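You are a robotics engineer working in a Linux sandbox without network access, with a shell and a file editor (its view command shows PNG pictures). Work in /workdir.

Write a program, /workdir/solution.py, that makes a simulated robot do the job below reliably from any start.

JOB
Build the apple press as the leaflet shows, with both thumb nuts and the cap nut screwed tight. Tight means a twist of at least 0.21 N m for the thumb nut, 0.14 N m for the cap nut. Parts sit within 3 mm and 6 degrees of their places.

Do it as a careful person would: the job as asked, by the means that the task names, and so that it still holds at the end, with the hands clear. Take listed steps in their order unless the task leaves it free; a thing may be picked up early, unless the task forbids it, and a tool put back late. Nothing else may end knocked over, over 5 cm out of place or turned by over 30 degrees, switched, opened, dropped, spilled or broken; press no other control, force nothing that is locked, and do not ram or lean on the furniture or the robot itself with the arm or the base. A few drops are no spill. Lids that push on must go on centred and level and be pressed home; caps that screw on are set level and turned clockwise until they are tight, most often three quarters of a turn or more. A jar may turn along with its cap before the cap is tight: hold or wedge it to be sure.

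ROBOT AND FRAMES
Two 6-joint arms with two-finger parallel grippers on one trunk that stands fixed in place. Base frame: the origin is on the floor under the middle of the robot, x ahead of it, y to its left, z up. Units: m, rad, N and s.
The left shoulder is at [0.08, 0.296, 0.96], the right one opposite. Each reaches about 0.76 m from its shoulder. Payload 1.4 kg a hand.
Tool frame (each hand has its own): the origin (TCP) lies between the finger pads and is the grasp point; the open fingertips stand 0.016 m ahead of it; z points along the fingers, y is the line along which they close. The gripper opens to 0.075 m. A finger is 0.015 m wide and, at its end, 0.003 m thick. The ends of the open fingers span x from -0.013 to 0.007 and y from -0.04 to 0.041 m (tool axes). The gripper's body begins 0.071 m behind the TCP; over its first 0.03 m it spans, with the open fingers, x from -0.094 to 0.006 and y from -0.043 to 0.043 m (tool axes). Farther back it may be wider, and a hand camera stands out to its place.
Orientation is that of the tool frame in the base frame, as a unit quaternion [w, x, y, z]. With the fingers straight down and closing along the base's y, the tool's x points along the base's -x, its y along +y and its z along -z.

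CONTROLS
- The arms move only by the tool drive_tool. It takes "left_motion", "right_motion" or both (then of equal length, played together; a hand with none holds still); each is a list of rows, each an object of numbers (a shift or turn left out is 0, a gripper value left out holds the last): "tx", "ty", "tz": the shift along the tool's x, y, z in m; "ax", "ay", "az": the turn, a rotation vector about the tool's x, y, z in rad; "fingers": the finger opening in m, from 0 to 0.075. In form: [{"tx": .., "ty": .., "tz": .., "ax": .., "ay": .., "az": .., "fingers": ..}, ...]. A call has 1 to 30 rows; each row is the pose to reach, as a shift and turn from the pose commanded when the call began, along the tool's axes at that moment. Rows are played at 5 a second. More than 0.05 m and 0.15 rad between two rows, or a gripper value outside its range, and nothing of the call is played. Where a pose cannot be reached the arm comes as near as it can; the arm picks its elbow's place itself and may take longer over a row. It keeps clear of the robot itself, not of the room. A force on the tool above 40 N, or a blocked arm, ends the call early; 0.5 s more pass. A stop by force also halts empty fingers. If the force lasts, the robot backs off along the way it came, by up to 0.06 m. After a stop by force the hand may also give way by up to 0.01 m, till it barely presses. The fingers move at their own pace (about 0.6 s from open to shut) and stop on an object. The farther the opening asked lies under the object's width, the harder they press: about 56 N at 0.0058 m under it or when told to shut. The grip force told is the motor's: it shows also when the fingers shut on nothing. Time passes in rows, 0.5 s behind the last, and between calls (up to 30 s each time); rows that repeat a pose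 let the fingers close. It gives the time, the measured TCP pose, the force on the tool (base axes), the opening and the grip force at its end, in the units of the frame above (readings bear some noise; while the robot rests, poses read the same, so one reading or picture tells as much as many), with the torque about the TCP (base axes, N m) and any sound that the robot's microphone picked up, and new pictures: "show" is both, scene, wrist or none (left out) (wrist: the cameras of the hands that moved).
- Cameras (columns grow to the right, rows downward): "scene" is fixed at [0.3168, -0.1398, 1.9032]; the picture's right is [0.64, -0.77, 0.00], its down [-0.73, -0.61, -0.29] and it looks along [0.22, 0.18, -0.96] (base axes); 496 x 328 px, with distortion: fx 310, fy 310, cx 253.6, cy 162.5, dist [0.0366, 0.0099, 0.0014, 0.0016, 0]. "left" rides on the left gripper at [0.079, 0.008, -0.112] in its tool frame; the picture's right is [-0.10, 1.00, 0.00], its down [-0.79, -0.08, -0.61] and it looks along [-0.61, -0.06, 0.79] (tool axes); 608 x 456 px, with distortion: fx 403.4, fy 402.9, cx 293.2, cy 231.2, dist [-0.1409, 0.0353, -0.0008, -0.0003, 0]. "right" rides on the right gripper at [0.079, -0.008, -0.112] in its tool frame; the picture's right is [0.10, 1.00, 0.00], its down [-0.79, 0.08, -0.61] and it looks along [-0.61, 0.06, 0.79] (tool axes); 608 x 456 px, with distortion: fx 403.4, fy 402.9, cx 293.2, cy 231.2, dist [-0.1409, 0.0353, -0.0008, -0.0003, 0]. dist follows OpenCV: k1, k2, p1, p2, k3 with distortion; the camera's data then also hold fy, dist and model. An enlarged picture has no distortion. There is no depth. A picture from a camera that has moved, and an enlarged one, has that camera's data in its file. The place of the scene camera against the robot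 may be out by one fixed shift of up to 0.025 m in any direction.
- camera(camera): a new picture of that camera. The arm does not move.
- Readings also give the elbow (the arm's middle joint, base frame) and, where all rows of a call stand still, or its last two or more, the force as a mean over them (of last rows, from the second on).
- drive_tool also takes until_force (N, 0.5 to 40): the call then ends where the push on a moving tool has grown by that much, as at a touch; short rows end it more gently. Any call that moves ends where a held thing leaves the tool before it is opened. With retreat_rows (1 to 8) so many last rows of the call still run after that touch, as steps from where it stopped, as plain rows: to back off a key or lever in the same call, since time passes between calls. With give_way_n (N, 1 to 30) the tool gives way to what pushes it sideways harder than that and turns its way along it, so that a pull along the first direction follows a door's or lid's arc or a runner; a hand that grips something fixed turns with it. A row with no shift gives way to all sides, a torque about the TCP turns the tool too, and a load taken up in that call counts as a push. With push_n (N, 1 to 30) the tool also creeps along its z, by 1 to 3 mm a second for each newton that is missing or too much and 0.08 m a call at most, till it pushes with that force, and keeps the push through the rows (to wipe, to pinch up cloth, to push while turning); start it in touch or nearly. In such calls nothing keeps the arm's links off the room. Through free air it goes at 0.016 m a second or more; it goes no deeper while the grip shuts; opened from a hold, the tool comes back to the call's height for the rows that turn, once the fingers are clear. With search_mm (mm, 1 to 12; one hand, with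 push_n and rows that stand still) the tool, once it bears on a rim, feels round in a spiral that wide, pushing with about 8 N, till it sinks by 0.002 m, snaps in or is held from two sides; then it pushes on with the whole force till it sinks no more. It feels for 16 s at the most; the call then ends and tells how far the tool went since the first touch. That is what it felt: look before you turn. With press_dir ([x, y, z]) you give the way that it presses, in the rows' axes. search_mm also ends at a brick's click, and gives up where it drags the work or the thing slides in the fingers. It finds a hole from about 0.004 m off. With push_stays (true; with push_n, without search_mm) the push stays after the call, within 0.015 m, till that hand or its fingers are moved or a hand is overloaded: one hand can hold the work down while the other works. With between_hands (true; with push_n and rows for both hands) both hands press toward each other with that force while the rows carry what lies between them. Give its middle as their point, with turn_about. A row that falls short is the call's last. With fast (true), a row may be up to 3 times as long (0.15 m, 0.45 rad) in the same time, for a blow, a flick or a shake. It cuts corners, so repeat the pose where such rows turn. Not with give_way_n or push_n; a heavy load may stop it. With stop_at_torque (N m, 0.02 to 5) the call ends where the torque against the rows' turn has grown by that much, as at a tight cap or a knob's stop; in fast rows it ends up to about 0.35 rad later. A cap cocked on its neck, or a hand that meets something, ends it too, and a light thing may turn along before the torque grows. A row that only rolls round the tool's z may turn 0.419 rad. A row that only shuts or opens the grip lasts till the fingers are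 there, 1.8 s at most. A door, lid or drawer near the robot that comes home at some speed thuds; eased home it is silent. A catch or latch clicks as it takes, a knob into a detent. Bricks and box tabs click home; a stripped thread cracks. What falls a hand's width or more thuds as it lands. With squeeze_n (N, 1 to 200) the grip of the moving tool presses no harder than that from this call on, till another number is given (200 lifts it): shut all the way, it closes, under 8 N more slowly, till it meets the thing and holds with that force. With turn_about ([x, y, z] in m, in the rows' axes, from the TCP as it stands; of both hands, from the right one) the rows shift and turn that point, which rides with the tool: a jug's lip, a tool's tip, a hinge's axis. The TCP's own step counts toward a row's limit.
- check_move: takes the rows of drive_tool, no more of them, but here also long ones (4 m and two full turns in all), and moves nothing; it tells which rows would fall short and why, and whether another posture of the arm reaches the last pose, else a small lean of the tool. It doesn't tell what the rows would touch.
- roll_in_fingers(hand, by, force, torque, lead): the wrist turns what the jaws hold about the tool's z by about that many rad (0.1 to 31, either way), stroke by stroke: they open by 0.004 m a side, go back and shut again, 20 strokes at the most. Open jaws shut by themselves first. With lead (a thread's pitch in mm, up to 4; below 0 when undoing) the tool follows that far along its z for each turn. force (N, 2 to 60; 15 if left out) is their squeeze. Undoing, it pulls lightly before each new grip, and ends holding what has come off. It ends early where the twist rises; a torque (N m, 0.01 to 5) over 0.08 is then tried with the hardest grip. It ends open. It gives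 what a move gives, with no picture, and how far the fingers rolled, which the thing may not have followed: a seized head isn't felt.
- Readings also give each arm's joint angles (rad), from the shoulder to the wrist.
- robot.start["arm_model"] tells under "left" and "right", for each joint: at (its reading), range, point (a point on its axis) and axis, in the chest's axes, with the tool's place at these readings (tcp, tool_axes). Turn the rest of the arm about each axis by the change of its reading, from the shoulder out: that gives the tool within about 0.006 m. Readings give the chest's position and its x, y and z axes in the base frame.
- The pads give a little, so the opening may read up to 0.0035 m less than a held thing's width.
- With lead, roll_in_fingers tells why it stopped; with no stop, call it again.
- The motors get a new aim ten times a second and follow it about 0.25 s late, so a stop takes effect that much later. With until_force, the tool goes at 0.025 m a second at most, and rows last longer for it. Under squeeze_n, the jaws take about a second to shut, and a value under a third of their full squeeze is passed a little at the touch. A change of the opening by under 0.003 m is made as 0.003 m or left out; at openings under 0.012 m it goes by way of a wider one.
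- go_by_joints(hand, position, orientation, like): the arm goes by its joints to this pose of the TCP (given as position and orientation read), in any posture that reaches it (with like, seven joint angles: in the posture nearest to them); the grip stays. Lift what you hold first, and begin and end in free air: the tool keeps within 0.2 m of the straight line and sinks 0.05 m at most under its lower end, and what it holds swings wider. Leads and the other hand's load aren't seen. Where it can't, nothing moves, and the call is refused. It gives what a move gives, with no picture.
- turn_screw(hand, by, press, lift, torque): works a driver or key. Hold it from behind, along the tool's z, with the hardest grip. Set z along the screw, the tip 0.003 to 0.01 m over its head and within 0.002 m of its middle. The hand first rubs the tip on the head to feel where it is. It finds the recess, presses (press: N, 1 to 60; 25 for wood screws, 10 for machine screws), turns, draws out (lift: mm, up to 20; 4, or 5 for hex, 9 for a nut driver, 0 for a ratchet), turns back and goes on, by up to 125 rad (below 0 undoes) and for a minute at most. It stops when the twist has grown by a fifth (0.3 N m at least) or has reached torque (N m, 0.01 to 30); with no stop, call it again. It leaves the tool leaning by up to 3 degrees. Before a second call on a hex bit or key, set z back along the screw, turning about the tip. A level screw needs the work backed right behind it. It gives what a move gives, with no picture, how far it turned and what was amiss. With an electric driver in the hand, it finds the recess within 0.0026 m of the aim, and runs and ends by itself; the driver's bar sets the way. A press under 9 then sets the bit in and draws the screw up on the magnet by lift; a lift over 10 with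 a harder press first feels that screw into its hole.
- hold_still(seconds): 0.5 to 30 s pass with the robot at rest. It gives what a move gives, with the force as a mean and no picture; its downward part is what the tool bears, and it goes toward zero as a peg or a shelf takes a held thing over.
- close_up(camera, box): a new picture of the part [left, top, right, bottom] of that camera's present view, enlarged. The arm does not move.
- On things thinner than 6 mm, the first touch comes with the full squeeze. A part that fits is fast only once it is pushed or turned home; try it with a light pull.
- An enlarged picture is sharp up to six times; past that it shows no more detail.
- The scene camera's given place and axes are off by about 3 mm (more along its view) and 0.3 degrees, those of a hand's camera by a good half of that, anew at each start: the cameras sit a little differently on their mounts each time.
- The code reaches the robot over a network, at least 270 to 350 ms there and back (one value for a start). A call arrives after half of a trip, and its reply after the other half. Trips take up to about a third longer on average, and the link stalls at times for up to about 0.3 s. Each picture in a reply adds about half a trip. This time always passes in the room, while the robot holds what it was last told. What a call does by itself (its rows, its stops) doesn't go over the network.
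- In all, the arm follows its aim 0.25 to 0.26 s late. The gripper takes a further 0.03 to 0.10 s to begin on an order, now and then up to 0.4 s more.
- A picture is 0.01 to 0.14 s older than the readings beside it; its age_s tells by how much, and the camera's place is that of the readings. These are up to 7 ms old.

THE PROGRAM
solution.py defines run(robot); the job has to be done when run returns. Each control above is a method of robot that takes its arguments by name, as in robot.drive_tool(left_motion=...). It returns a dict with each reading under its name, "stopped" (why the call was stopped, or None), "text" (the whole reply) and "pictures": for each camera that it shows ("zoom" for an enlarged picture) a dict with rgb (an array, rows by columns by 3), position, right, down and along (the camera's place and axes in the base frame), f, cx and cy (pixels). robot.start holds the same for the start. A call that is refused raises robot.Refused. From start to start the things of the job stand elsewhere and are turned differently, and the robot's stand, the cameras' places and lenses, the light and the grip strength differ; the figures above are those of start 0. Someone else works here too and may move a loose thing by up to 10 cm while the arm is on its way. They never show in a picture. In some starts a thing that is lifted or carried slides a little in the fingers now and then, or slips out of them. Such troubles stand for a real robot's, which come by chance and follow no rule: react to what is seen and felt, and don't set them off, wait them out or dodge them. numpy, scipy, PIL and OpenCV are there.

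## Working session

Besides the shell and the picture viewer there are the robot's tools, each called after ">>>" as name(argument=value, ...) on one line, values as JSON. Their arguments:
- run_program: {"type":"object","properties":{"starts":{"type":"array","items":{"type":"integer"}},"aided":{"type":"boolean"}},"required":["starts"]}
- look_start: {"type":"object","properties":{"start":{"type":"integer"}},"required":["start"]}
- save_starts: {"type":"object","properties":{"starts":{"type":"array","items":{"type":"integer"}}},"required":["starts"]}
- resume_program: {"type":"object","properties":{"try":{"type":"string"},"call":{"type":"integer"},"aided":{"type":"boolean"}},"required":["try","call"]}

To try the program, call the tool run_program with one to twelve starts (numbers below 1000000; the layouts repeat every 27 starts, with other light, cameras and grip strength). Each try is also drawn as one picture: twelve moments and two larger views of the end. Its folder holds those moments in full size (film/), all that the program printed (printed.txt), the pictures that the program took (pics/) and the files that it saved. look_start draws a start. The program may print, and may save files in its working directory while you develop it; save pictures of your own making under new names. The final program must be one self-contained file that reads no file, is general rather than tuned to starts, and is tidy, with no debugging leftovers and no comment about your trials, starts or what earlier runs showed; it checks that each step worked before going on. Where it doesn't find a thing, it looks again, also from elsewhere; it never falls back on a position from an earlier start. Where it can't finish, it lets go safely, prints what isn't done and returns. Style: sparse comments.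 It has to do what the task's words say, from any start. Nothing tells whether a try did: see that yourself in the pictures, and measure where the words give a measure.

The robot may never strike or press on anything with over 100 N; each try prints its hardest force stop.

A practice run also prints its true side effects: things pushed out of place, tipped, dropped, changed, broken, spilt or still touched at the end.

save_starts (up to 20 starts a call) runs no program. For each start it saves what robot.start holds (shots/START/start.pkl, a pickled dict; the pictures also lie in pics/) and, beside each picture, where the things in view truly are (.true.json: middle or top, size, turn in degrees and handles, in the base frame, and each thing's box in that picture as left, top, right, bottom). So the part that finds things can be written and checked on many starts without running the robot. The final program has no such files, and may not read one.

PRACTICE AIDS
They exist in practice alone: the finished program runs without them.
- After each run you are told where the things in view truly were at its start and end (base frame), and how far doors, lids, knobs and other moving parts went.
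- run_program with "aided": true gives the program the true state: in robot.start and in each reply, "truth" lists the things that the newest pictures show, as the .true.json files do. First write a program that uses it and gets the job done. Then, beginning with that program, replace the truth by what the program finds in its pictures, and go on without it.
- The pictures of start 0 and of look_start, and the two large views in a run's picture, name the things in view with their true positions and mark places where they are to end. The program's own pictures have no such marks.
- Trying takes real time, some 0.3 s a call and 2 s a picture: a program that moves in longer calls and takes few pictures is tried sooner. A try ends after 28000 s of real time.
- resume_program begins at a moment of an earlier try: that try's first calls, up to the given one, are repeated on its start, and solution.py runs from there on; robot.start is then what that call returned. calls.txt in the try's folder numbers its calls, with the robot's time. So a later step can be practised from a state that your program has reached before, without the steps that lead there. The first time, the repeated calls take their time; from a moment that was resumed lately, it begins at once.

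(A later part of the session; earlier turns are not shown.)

```bash
cd /workdir && ls && wc -l src/*.py dev/*.py && cat build.sh && cat src/a_math.py src/b_shapes.py src/c_parts.py
```

```text
build.sh
dev
pics
runs
shots
solution.py
src
start0
tmp
  110 src/a_math.py
  154 src/b_shapes.py
  146 src/c_parts.py
  164 src/d_vision.py
  116 src/e_world.py
  321 src/f_arm.py
   62 src/g_see.py
  135 src/h_find.py
  191 src/i_plan.py
   70 src/j_job.py
   50 dev/base.py
   79 dev/dv.py
    6 dev/ed.py
  135 dev/geo.py
   45 dev/kin.py
  100 dev/off.py
   77 dev/parts.py
   57 dev/wrap.py
 2018 total
#!/bin/bash
# build.sh [extra files]: development build; build.sh final: the program alone
cd /workdir
if [ "$1" = final ]; then cat src/*.py | grep -v '# dev$' > solution.py; else (echo "__name__='sol'"; cat src/*.py "$@" dev/wrap.py) > solution.py; fi
python -c "import ast;ast.parse(open('/workdir/solution.py').read())"
"""Builds the apple press.

Every part is measured by fitting an edge model to the pictures. One Kalman filter
holds the poses of the parts together with the calibration of the arms and cameras.
"""
from itertools import product

import cv2
import numpy as np
from scipy.spatial import ConvexHull

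MM = 0.001
DEG = np.pi / 180
TABLE = 0.74
UP = np.array([0.0, 0.0, 1.0])
DOWN = np.diag([-1.0, 1.0, -1.0])


class Setback(Exception):
    """A step did not work out and may be tried again."""


# ---------------------------------------------------------------- geometry

def turn(v):
    return cv2.Rodrigues(np.array(v, float))[0]


def unturn(R):
    return cv2.Rodrigues(np.ascontiguousarray(R))[0].ravel()


def pose(R=np.eye(3), p=(0, 0, 0)):
    T = np.eye(4)
    T[:3, :3], T[:3, 3] = R, p
    return T


def flat(x=0.0, y=0.0, z=0.0, yaw=0.0):
    return pose(turn([0, 0, yaw]), (x, y, z))


def leaning(p, heading, pitch):
    """A tool pose whose fingers lean from straight down toward the heading."""
    return pose(turn([0, 0, heading]) @ turn([0, -pitch, 0]) @ DOWN, p)


def moved(T, by):
    return pose(T[:3, :3], T[:3, 3] + by)


def inv(T):
    return pose(T[:3, :3].T, -T[:3, :3].T @ T[:3, 3])


def exp(x):
    return pose(turn(x[3:]), x[:3])


def log(T):
    return np.r_[T[:3, 3], unturn(T[:3, :3])]


def between(A, B, t):
    R = turn(t * unturn(B[:3, :3] @ A[:3, :3].T)) @ A[:3, :3]
    return pose(R, A[:3, 3] + t * (B[:3, 3] - A[:3, 3]))


def adjoint(T):
    R, A = T[:3, :3], np.zeros((6, 6))
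    A[:3, :3] = A[3:, 3:] = R
    A[:3, 3:] = np.cross(T[:3, 3], R.T).T
    return A


def apply(T, P):
    return P @ T[:3, :3].T + T[:3, 3]


def norm(v):
    return np.linalg.norm(v, axis=-1)


def yaw_of(T):
    return np.arctan2(T[1, 0], T[0, 0])


def tilt_of(T):
    return np.arccos(np.clip(T[2, 2], -1, 1))


def wrap(a, period=2 * np.pi):
    return (a + period / 2) % period - period / 2


def from_quaternion(q):
    w, v = q[0], np.array(q[1:], float)
    return turn(2 * np.arctan2(norm(v), w) * v / max(norm(v), 1e-12))


def to_quaternion(R):
    v = unturn(R)
    return [float(c) for c in np.r_[np.cos(norm(v) / 2), v * np.sinc(norm(v) / (2 * np.pi)) / 2]]


def spread(xy, z, tilt, yaw):
    """Covariance of a pose from its deviations in mm and degrees."""
    return np.diag(np.r_[np.broadcast_to(xy, 2) * MM, z * MM, np.broadcast_to(tilt, 2) * DEG, yaw * DEG] ** 2)


# ---------------------------------------------------------------- shapes

def ngon(r, n=12, x=0.0, y=0.0, phase=0.0):
    a = phase + np.arange(n) * 2 * np.pi / n
    return np.c_[x + r * np.cos(a), y + r * np.sin(a)]


def octagon(half):
    return ngon(half / np.cos(np.pi / 8), 8, phase=np.pi / 8)


def rect(hx, hy, x=0.0, y=0.0):
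    return np.array([[x + hx, y + hy], [x - hx, y + hy], [x - hx, y - hy], [x + hx, y - hy]], float)


def level(outline, z):
    return np.c_[outline, np.full(len(outline), z)]


def turned(outline, a):
    return outline @ turn([0, 0, a])[:2, :2].T


class Shape:
    """The edges and convex solids of a thing, given in mm and kept in m."""

    def __init__(self):
        self.lines, self.circles, self.cones, self.tori, self.hulls = [], [], [], [], []

    def edge(self, a, b):
        self.lines.append(np.array([a, b], float) * MM)

    def loop(self, outline, z):
        P = level(outline, z)
        for a, b in zip(P, np.roll(P, -1, 0)):
            self.edge(a, b)

    def circle(self, r, z, x=0.0, y=0.0):
        self.circles.append(np.array([x, y, z, r]) * MM)

    def solid(self, *corners):
        self.hulls.append(np.vstack(corners) * MM)

    def prism(self, outline, z0, z1, top=None, ends=(0, 1), ribs=True):
        top = outline if top is None else top
        self.solid(level(outline, z0), level(top, z1))
        for end in ends:
            self.loop((outline, top)[end], (z0, z1)[end])
        if ribs:
            for a, b in zip(level(outline, z0), level(top, z1)):
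                self.edge(a, b)

    def cylinder(self, r, z0, z1, x=0.0, y=0.0, ends=(0, 1), solid=True):
        self.cones.append(np.array([x, y, z0, z1, r]) * MM)
        if solid:
            self.solid(level(ngon(r, 16, x, y), z0), level(ngon(r, 16, x, y), z1))
        for end in ends:
            self.circle(r, (z0, z1)[end], x, y)

    def tube(self, outer, inner, z0, z1, skip=()):
        for k in range(len(outer)):
            if k not in skip:
                piece = np.array([outer[k - 1], outer[k], inner[k], inner[k - 1]])
                self.solid(level(piece, z0), level(piece, z1))

    def done(self):
        self.lines = np.array(self.lines).reshape(-1, 2, 3)
        self.circles = np.array(self.circles).reshape(-1, 4)
        hulls = [ConvexHull(H) for H in self.hulls]
        faces = [np.unique(np.round(H.equations, 7), axis=0) for H in hulls]
        self.faces = np.array([np.resize(F, (max(map(len, faces)), 4)) for F in faces])
        self.low = np.array([H.min(0) for H in self.hulls])
        self.high = np.array([H.max(0) for H in self.hulls])
        self.corners = np.vstack(self.hulls)
        self.centre = (self.low.min(0) + self.high.max(0)) / 2
        self.radius = norm(self.corners - self.centre).max()
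        self._triangles = np.vstack([H.points[H.simplices] for H in hulls])
        self._skins = {}
        return self

    def skin(self, step):
        """Points spread over the surface."""
        if step not in self._skins:
            points = []
            for a, b, c in self._triangles:
                n = int(max(norm(b - a), norm(c - a), norm(c - b)) / (0.7 * step)) + 1
                i, j = np.triu_indices(n + 1)
                points.append(a + np.outer(i, b - a) / n + np.outer(j - i, c - a) / n)
            P = np.vstack([self.corners] + points)
            keep = np.unique(np.round(P / step).astype(int) @ [1, 1 << 10, 1 << 20], return_index=True)[1]
            self._skins[step] = np.vstack([np.unique(self.corners, axis=0), P[keep[keep >= len(self.corners)]]])
        return self._skins[step]

    def outline(self, eye, step):
        """Points and directions along every edge and silhouette."""
        lines = [self.lines]
        for x, y, z0, z1, r in self.cones:
            d = np.hypot(eye[0] - x, eye[1] - y)
            if d > r:
                for side in (-1, 1):
                    a = np.arctan2(eye[1] - y, eye[0] - x) + side * np.arccos(r / d)
                    lines.append([[[x + r * np.cos(a), y + r * np.sin(a), z] for z in (z0, z1)]])
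        lines = np.vstack(lines)
        along = lines[:, 1] - lines[:, 0]
        i, t = self._divide(norm(along), step)
        P, D = [lines[i, 0] + t[:, None] * along[i]], [along[i] / norm(along[i])[:, None]]
        i, t = self._divide(2 * np.pi * self.circles[:, 3], step)
        out = np.c_[np.cos(2 * np.pi * t), np.sin(2 * np.pi * t), 0 * t]
        P.append(self.circles[i, :3] + self.circles[i, 3:] * out)
        D.append(np.cross(UP, out))
        for R, r, z in self.tori:
            out = level(ngon(1, int(2 * np.pi * R / step) + 1), 0)
            core = R * out + z * UP
            across, height = ((eye - core) * out).sum(1), eye[2] - z
            for side in (-1, 1):
                b = np.arctan2(height, across) + side * np.arccos(np.minimum(r / np.hypot(height, across), 1))
                P.append(core + r * (np.cos(b)[:, None] * out + np.sin(b)[:, None] * UP))
                D.append(np.cross(UP, out))
        return np.vstack(P), np.vstack(D)

    @staticmethod
    def _divide(lengths, step):
        n = (lengths / step + 0.7).astype(int)
        i = np.repeat(np.arange(len(n)), n)
        return i, (np.arange(len(i)) - (np.cumsum(n) - n)[i] + 0.5) / n[i]

    def hides(self, P, eye, grow=-0.3 * MM):
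        """Which of the points lie behind this shape, seen from the eye."""
        V = eye - P
        C = (self.low + self.high) / 2 - eye
        nearest = np.clip(-(V @ C.T) / (V * V).sum(1)[:, None], 0, 1)
        gap = (C * C).sum(1) + 2 * nearest * (V @ C.T) + nearest ** 2 * (V * V).sum(1)[:, None]
        i, k = np.nonzero(gap < (norm(self.high - self.low) / 2 + abs(grow)) ** 2)
        F = self.faces[k]
        a = np.einsum('nfc,nc->nf', F[..., :3], P[i]) + F[..., 3] - grow
        b = np.einsum('nfc,nc->nf', F[..., :3], V[i])
        b[np.abs(b) < 1e-9] = 1e-9
        enter = np.where(b < 0, -a / b, 0).max(1, initial=0)
        leave = np.where(b > 0, -a / b, 1).min(1, initial=1)
        hidden = np.zeros(len(P), bool)
        hidden[i[enter < leave]] = True
        return hidden

    def distance(self, P, radii, cap):
        """The least distance of the spheres from this shape, up to the cap."""
        near = norm(np.maximum(np.maximum(self.low.min(0) - P, P - self.high.max(0)), 0)) < cap + radii
        P, radii = P[near], radii[near]
        box = norm(np.maximum(np.maximum(self.low - P[:, None], P[:, None] - self.high), 0))
        i, k = np.nonzero(box < cap + radii[:, None])
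        F = self.faces[k]
        d = (np.einsum('nfc,nc->nf', F[..., :3], P[i]) + F[..., 3]).max(1, initial=-1)
        return (np.where(d > 0, np.maximum(d, box[i, k]), d) - radii[i]).min(initial=cap)


def stand_shape(floor=39.8, rim=53.5, under=33.1, R=83.7, boss=45.4, boss_z=57.3, top=42.9, top_z=61.2, post=98.5,
                post_r=7.95, shoulder=185, stud=4.8, tip=212, spout=111.5, ear_x=113.2, ear_z=47.6):
    s = Shape()
    s.cylinder(R, under, rim, solid=False)
    s.solid(level(ngon(R, 16), under), level(ngon(R, 16), floor))
    s.tube(ngon(R, 24), ngon(R - 2.7, 24), floor, rim, skip=(18, 19))
    s.prism(octagon(boss), floor, boss_z)
    s.prism(octagon(boss), boss_z, top_z, octagon(top), ends=(1,), ribs=False)
    for r, n in ((0, 1), (10.5, 6), (21, 12), (31.5, 18)):
        for x, y in ngon(r, n):
            s.circle(1.85, top_z, x, y)
    for side in (-1, 1):
        s.cylinder(post_r, ear_z, shoulder, side * post, ends=(1,))
        s.cylinder(stud, shoulder, tip - 1.5, side * post, ends=())
        s.circle(stud - 1.2, tip, side * post)
        s.prism(rect((ear_x - R) / 2, 15.5, side * (ear_x + R) / 2), 33.6, ear_z)
    s.prism(rect(13, (spout - R) / 2, 0, -(spout + R) / 2), under, 47, ends=(0,))
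    for k in range(4):
        leg = np.array([[80, -8.4, 31], [116, -8.4, 4], [116, 8.4, 4], [80, 8.4, 31]])
        leg = apply(flat(yaw=(k + 0.5) * np.pi / 2), leg)
        for i in range(3):
            s.edge(leg[i], leg[i + 1])
        s.solid(leg, leg - [0, 0, 4])
    return s.done()


def ring_shape(out=67.55, inn=46.75, h=19.8, wall=2.7, pw=18.2):
    s = Shape()
    s.tube(octagon(out), octagon(inn), 0, h)
    for half in (out, inn):
        s.loop(octagon(half), 0)
        s.loop(octagon(half), h)
    for k in range(8):
        s.loop(turned(rect((out - inn) / 2 - wall, pw, (out + inn) / 2), k * np.pi / 4), h)
    return s.done()


def stave_shape(t=7, w=17.4, sh=94.5, tt=3.5, ch=106.3, ct=1.3, cw=15.3, h=110):
    s = Shape()
    s.prism(rect(t, w), 0, sh)
    s.prism(rect(tt, w), sh, ch, ends=(1,))
    s.prism(rect(tt, w), ch, h, rect(ct, cw), ends=(1,), ribs=False)
    return s.done()


def hoop_shape(out=64.15, inn=61.35, h=25.7):
    s = Shape()
    s.tube(octagon(out), octagon(inn), 0, h)
    for half in (out, inn):
        s.loop(octagon(half), 0)
        s.loop(octagon(half), h)
    return s.done()


def plate_shape(R=47.4, h=12.4, stem=13.15, cr=12.65, top=67.2):
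    s = Shape()
    s.cylinder(R, 0, h)
    s.cylinder(stem, h, top - 1, ends=())
    s.circle(cr, top)
    return s.done()


def beam_shape(L=115.1, w=15, h=16.9, hole=98.5, hr=5.8, hub=20.1, hub0=-0.7, hub1=19.3, sr=7.9, s0=-36, s1=48,
               sq=5, sq1=61, st=4, top=71.2):
    s = Shape()
    s.prism(rect(L, w), 0, h)
    for side in (-1, 1):
        s.circle(hr, h, side * hole)
    s.cylinder(hub, hub0, hub1)
    s.cylinder(sr, s0, s1, ends=())
    s.prism(rect(sq, sq), s1, sq1, ends=(1,))
    s.cylinder(st, sq1, top - 1, ends=())
    s.circle(st - 1.2, top)
    return s.done()


def wheel_shape(R=49.3, r=5.6, z=6.6, hub=16, h=13.6, sq=5.5, sw=4.1):
    s = Shape()
    s.tori.append((R * MM, r * MM, z * MM))
    s.tube(ngon(R + 0.75 * r, 16), ngon(R - 0.65 * r, 16), z - 0.65 * r, z + 0.65 * r)
    s.cylinder(hub, 0, h - 0.5)
    s.loop(rect(sq, sq), h)
    for k in range(4):
        spoke = turned(rect((R - r - hub) / 2 - 1, sw, (R - r + hub) / 2), k * np.pi / 2)
        s.edge(*level(spoke[:2], z))
        s.edge(*level(spoke[2:], z))
        s.solid(level(spoke, z - 1), level(spoke, z + 0.2))
    return s.done()


def nut_shape(neck=10.8, R=14.75, z0=5.5, z1=16, top=14.1, h=17, hole=5.3):
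    s = Shape()
    s.cylinder(neck, 0, z0, ends=(0,))
    s.cylinder(R, z0, z1, ends=(0,))
    s.circle(top, h)
    s.circle(hole, h)
    return s.done()


def cap_shape(neck=10.1, R=13.1, z0=5.1, z1=16.5, r2=12.6, z2=17.1, r3=10.1, z3=20):
    s = Shape()
    s.cylinder(neck, 0, z0, ends=(0,))
    s.cylinder(R, z0, z1, ends=(0,))
    s.circle(r2, z2)
    s.circle(r3, z3)
    s.solid(level(ngon(11), z1), level(ngon(r3 - 0.5), z3 - 0.3), level(ngon(4), 22.5))
    return s.done()


def rack_shape(L=99.5, w=63, h=10, ox=13.3, oy=23.6, ix=8.8, iy=19.3, top=26.3):
    s = Shape()
    s.prism(rect(L, w), 0, h)
    for x, y in SLOTS / MM:
        s.prism(rect(ox, oy, x, y), h, top, ends=(1,), ribs=False)
        s.loop(rect(ix, iy, x, y), top)
    return s.done()


def rest_shape(L=79.5, w=27, h=12, x=66.2, cx=7.8, cy=23.3, top=57.5):
    s = Shape()
    s.prism(rect(L, w), 0, h)
    for side in (-1, 1):
        s.prism(rect(cx, cy, side * x), h, top)
    return s.done()


def hand_shape(opening):
    s = Shape()
    for side in (-1, 1):
        def finger(*P):
            return (np.array(P, float) + [0, opening / 2, 0]) * [1, side, 1]
        tip, heel, tip_back = (7.4, -0.8, 11.4), (-4.4, -0.8, 11.4), (7.4, 2.1, 11.4)
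        knee, root, root_back = (8.2, 6.3, -15.4), (8.6, 1.6, -48), (8.6, 19.6, -48)
        for a, b in ((tip, root), (tip_back, knee), (knee, root_back), (heel, (-39.9, 1, -27)), (tip, heel)):
            s.edge(*finger(a, b))
        waist = (knee, (8.2, 1, -15.4), (-29, 0, -15.4), (-29, 4.3, -15.4))
        s.solid(finger(tip, heel, tip_back, (-4.4, 2.1, 11.4), (1.5, 0, 15.5), (-2, 0, 15.5), *waist))
        s.solid(finger(root, root_back, (-60, 1, -48), (-60, 19.6, -48), *waist))
        s.solid(finger(*level(rect(51.5, 10.5, -42.5, 10.5), -48), *level(rect(51.5, 13, -42.5, 13), -66)))
    s.solid(level(rect(51, 45, -43), -58), level(rect(51, 45, -43), -85))
    return s.done()


SLOTS = np.array([[x, y] for y in (-35, 35) for x in (-75, -25, 25, 75)]) * MM
```

```bash
cd /workdir && cat src/d_vision.py src/e_world.py
```

```text
# ---------------------------------------------------------------- pictures

def camera_pose(picture):
    u, _, v = np.linalg.svd(np.c_[picture['right'], picture['down'], picture['along']])
    return pose(u @ v, picture['position'])


def edge_maps(image):
    """Edge strength for each of eight directions, less the clutter around it."""
    gx, gy = cv2.Sobel(image, -1, 1, 0, scale=1 / 8), cv2.Sobel(image, -1, 0, 1, scale=1 / 8)
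    add = np.ones((1, 3), np.float32)
    xx, xy, yy = (cv2.transform(g, add) for g in (gx * gx, gx * gy, gy * gy))
    total = xx + yy + 1e-6
    strength, c2, s2 = total / (total + 25), (xx - yy) / total, 2 * xy / total
    maps = []
    for a in np.arange(8) * np.pi / 4:
        share = (1 + float(np.cos(a)) * c2 + float(np.sin(a)) * s2) / 2
        share *= share
        e = cv2.GaussianBlur(strength * share * share, (0, 0), 0.8)
        maps.append(e - 0.7 * cv2.blur(e, (11, 11)))
    return np.array(maps)


def direction_bins(normals):
    return np.round(np.arctan2(normals[:, 1], normals[:, 0]) / (np.pi / 8)).astype(int) % 8


class Lens:
    def __init__(self, picture):
        self.size = np.array(picture['rgb'].shape[1::-1])
        self.f = np.array([picture['f'], picture.get('fy', picture['f'])])
        self.c = np.array([picture['cx'], picture['cy']]) - 0.5
        self.dist = np.array(picture.get('dist', np.zeros(5)), float)

    def pixels(self, C):
        z = np.maximum(C[..., 2], 1e-3)
        x, y = C[..., 0] / z, C[..., 1] / z
        k1, k2, p1, p2, k3 = self.dist
        r2 = np.minimum(x * x + y * y, 1.5)
        g = 1 + r2 * (k1 + r2 * (k2 + r2 * k3))
        return np.stack([x * g + 2 * p1 * x * y + p2 * (r2 + 2 * x * x),
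                         y * g + p1 * (r2 + 2 * y * y) + 2 * p2 * x * y], -1) * self.f + self.c

    def inside(self, uv, border=3):
        return ((uv > border) & (uv < self.size - 1 - border)).all(-1)


class View(Lens):
    """A picture, and what stood between its camera and the work when it was taken."""

    def __init__(self, picture, camera):
        super().__init__(picture)
        self.camera, self.rgb = camera, picture['rgb']
        self.image = cv2.GaussianBlur(np.sqrt(self.rgb.astype(np.float32) + 4) * 16, (0, 0), 0.7)
        self._maps = {}

    def maps(self, shrink):
        if shrink not in self._maps:
            image = self.image
            if shrink > 1:
                image = cv2.resize(cv2.GaussianBlur(image, (0, 0), 0.4 * shrink), None, fx=1 / shrink, fy=1 / shrink)
            self._maps[shrink] = edge_maps(image)
        return self._maps[shrink]

    def peaks(self, uv, normals, reach):
        """Places and strengths of the edges that cross each normal."""
        steps = np.arange(-reach - 2, reach + 3)
        profile = 0
        for side in (-1.5, 0, 1.5):
            at = (uv + side * normals[:, ::-1] * [-1, 1])[:, None] + normals[:, None] * steps[:, None]
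            at = at.astype(np.float32)
            profile += cv2.remap(self.image, at[..., 0], at[..., 1], cv2.INTER_LINEAR,
                                 borderMode=cv2.BORDER_REPLICATE) / 3
        slope = norm(profile[:, 2:] - profile[:, :-2]) / 2
        a, b, c = slope[:, :-2], slope[:, 1:-1], slope[:, 2:]
        top = (b > a) & (b >= c) & (b > 1.2)
        place = steps[2:-2] + np.where(top, 0.5 * (a - c) / np.minimum(a - 2 * b + c, -1e-6), 0)
        return place, np.where(top, b * b / (b * b + 16), 0)


class Match:
    """Fits a shape to a view, from a pose T in the camera's frame with covariance S."""

    def __init__(self, view, shape, T, S, screens):
        self.view, self.shape, self.screens = view, shape, screens
        self.prior, self.T, self.S = T, T, S
        self.quality, self.count, self.share, self.surprise = 0.0, 0, 0.0, 0.0
        self.information = None

    def sample(self, spacing):
        eye = inv(self.T)[:3, 3]
        self.scale = self.view.f[0] / norm(eye - self.shape.centre)
        P, D = self.shape.outline(eye, spacing / self.scale)
        C = apply(self.T, P)
        inside = self.view.inside(self.view.pixels(C)) & (C[:, 2] > 0.02)
        keep = np.flatnonzero(inside)[::inside.sum() // 900 + 1]
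        facing = keep[~self.shape.hides(P[keep], eye)]
        keep = facing[~self.screens(C[facing])]
        self.P, self.D, self.count = P[keep], D[keep], len(keep)
        self.share = inside.mean() * len(keep) / max(len(facing), 1)
        return self.count >= 12

    def linearise(self):
        """Pixels, their normals, and how the pixels move with the pose."""
        C, R = apply(self.T, self.P), self.T[:3, :3]
        uv = self.view.pixels(C)
        G = np.stack([self.view.pixels(C + 1e-5 * axis) - uv for axis in R.T], -1) / 1e-5
        along = np.einsum('nuc,nc->nu', G, self.D)
        normals = along[:, ::-1] * [1, -1] / (norm(along)[:, None] + 1e-9)
        return uv, normals, np.concatenate([G, np.cross(self.P[:, None], G)], -1)

    def search(self):
        """Beam search through the likely poses, from coarse edge maps to fine ones."""
        rng = np.random.default_rng(0)
        root = np.linalg.cholesky(self.S + 1e-14 * np.eye(6))
        J = self.linearise()[2].reshape(-1, 6) @ root
        _, blur, axes = np.linalg.svd(J / np.sqrt(self.count), full_matrices=False)
        if blur[0] < 1.5:
            return True
        root = root @ axes.T
        shrink = int(2 ** np.clip(np.floor(np.log2(blur[0] / 3)), 0, 3))
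        beam = best = np.zeros(6)
        width = np.full(6, 1.4)
        for shrink in [s for s in (8, 4, 2, 1) for _ in range(2) if s <= shrink]:
            pick = slice(None, None, self.count // 200 + 1)
            uv, normals, J = (a[pick] for a in self.linearise())
            beam = np.atleast_2d(beam)
            trials = beam[np.arange(2500) % len(beam)] + width * (blur > 0.4) * rng.standard_normal((2500, 6))
            trials[:len(beam)] = beam
            maps = self.view.maps(shrink)
            shifts = ((trials - best) @ root.T).astype(np.float32)
            x, y = (np.clip((uv[:, k] + 0.5 + shifts @ J[:, k].T.astype(np.float32)) / shrink, 0,
                            maps.shape[2 - k] - 1).astype(int) for k in (0, 1))
            score = maps[direction_bins(normals), y, x].mean(1) - 0.002 * (trials ** 2).sum(1)
            beam = trials[np.argsort(-score)[:25]]
            best, width = beam[0], np.minimum(0.9 * shrink / np.maximum(blur, 1e-6), 0.7)
            self.T = self.prior @ exp(root @ best)
        return self.sample(5)

    def run(self):
        if not self.sample(5) or not self.search():
            return self
        stiffness = np.linalg.inv(self.S + 1e-14 * np.eye(6))
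        for width in (2.0, 1.4, 1.0, 0.8):
            uv, normals, J = self.linearise()
            J = np.einsum('nu,nuc->nc', normals, J)
            place, strength = self.view.peaks(uv, normals, int(3 * width + 1))
            strength *= self.view.inside(uv)[:, None]
            # Errors along one edge go together, so many points count as few.
            noise = (0.3 ** 2 + (0.12 * MM * self.scale) ** 2) * max(self.count / 25, 1)
            offset, step = log(inv(self.prior) @ self.T), np.zeros(6)
            for _ in range(6):
                w = strength * np.exp(-0.5 * ((place - (J @ step)[:, None]) / width) ** 2)
                total = w.sum(1)
                target, weight = (w * place).sum(1) / (total + 1e-9), total / (total + 0.15)
                self.information = (J.T * weight) @ J / noise
                step = np.linalg.solve(self.information + stiffness,
                                       J.T @ (weight * target) / noise - stiffness @ offset)
            self.T = self.T @ exp(step)
        offset = log(inv(self.prior) @ self.T)
        self.quality, self.surprise = weight.mean(), np.sqrt(offset @ stiffness @ offset)
        return self


# ---------------------------------------------------------------- the estimate

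class Frame:
    """A pose on its parent (or in the room) whose error is part of the filter."""

    def __init__(self, world, parent, T, S):
        self.world, self.parent, self.rel = world, parent, T
        self.states = world.add(self, S)

    @property
    def T(self):
        return self.parent.T @ self.rel if self.parent else self.rel

    def jacobian(self):
        J = np.zeros((6, len(self.world.P)))
        if self.parent:
            J = adjoint(inv(self.rel)) @ self.parent.jacobian()
        J[:, self.states] += np.eye(6)
        return J

    def correct(self, dx):
        self.rel = self.rel @ exp(dx)

    def loosen(self, S):
        self.world.P[self.states, self.states] += S

    def put(self, parent, T, S):
        """Forgets the pose and starts from a new one."""
        self.parent, self.rel = parent, T
        self.world.P[self.states] = self.world.P[:, self.states] = 0
        self.loosen(S)

    def attach(self, parent):
        """Keeps the pose, but from now on rides on another parent."""
        rel = inv(parent.T) @ self.T if parent else self.T
        J, P = self.jacobian(), self.world.P
        if parent:
            J -= adjoint(inv(rel)) @ parent.jacobian()
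        P[self.states] = J @ P
        P[:, self.states] = P @ J.T
        self.parent, self.rel = parent, rel

    def relative(self, base):
        """The pose in another frame, and its Jacobian."""
        T = inv(base.T) @ self.T
        return T, self.jacobian() - adjoint(inv(T)) @ base.jacobian()


class Body(Frame):
    def __init__(self, world, name, shape, parent, T, S):
        super().__init__(world, parent, T, S)
        self.name, self.shape = name, shape


class World:
    def __init__(self):
        self.P, self.frames = np.zeros((0, 0)), []
        self.bodies, self.arms = [], []

    def add(self, frame, S):
        n = len(self.P)
        self.P = np.pad(self.P, (0, len(S)))
        self.P[n:, n:] = S
        self.frames.append(frame)
        return slice(n, len(self.P))

    def correct(self, dx):
        for frame in self.frames:
            frame.correct(dx[frame.states])

    def screens(self, camera, body):
        """A test for points, in the camera's frame, that something other than the body hides."""
        eye = inv(camera.T)
        solids = [(b.shape, inv(eye @ b.T)) for b in self.bodies + [arm.hand for arm in self.arms] if b is not body]
        balls = [arm.balls() for arm in self.arms if arm.camera is not camera]
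        centres, radii = apply(eye, np.vstack([b[0] for b in balls])), np.concatenate([b[1] for b in balls])

        def blocked(C, centres, radii):
            t = np.clip(C @ centres.T / (C * C).sum(1)[:, None], 0, 1)
            return norm(t[..., None] * C[:, None] - centres) < radii

        def test(C):
            hidden = blocked(C, centres, radii).any(1)
            for shape, T in solids:
                near = blocked(C, apply(inv(T), shape.centre)[None], shape.radius)[:, 0]
                i = np.flatnonzero(near & ~hidden)
                if len(i):
                    hidden[i] = shape.hides(apply(T, C[i]), T[:3, 3], 0.2 * MM)
            return hidden
        return test

    def match(self, view, body):
        T, A = body.relative(view.camera)
        return Match(view, body.shape, T, A @ self.P @ A.T, self.screens(view.camera, body)).run()

    def accept(self, match, body):
        """Iterated Kalman update with the pose that the match has found."""
        camera, dx = match.view.camera, np.zeros(len(self.P))
        for _ in range(3 if norm(log(inv(match.prior) @ match.T)[3:]) > 0.5 * DEG else 1):
            T, A = body.relative(camera)
            PA = self.P @ A.T
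            S = A @ PA + 1e-14 * np.eye(6)
            new = PA @ np.linalg.solve(S, log(inv(T) @ match.T) + A @ dx)
            self.correct(new - dx)
            dx = new
        self.P -= PA @ np.linalg.solve(np.eye(6) + match.information @ S, match.information) @ PA.T
        self.P = (self.P + self.P.T) / 2

    def observe(self, view, body, least=0.5):
        match = self.match(view, body)
        match.good = match.quality > least and match.surprise < 6
        if match.good:
            self.accept(match, body)
        return match
```

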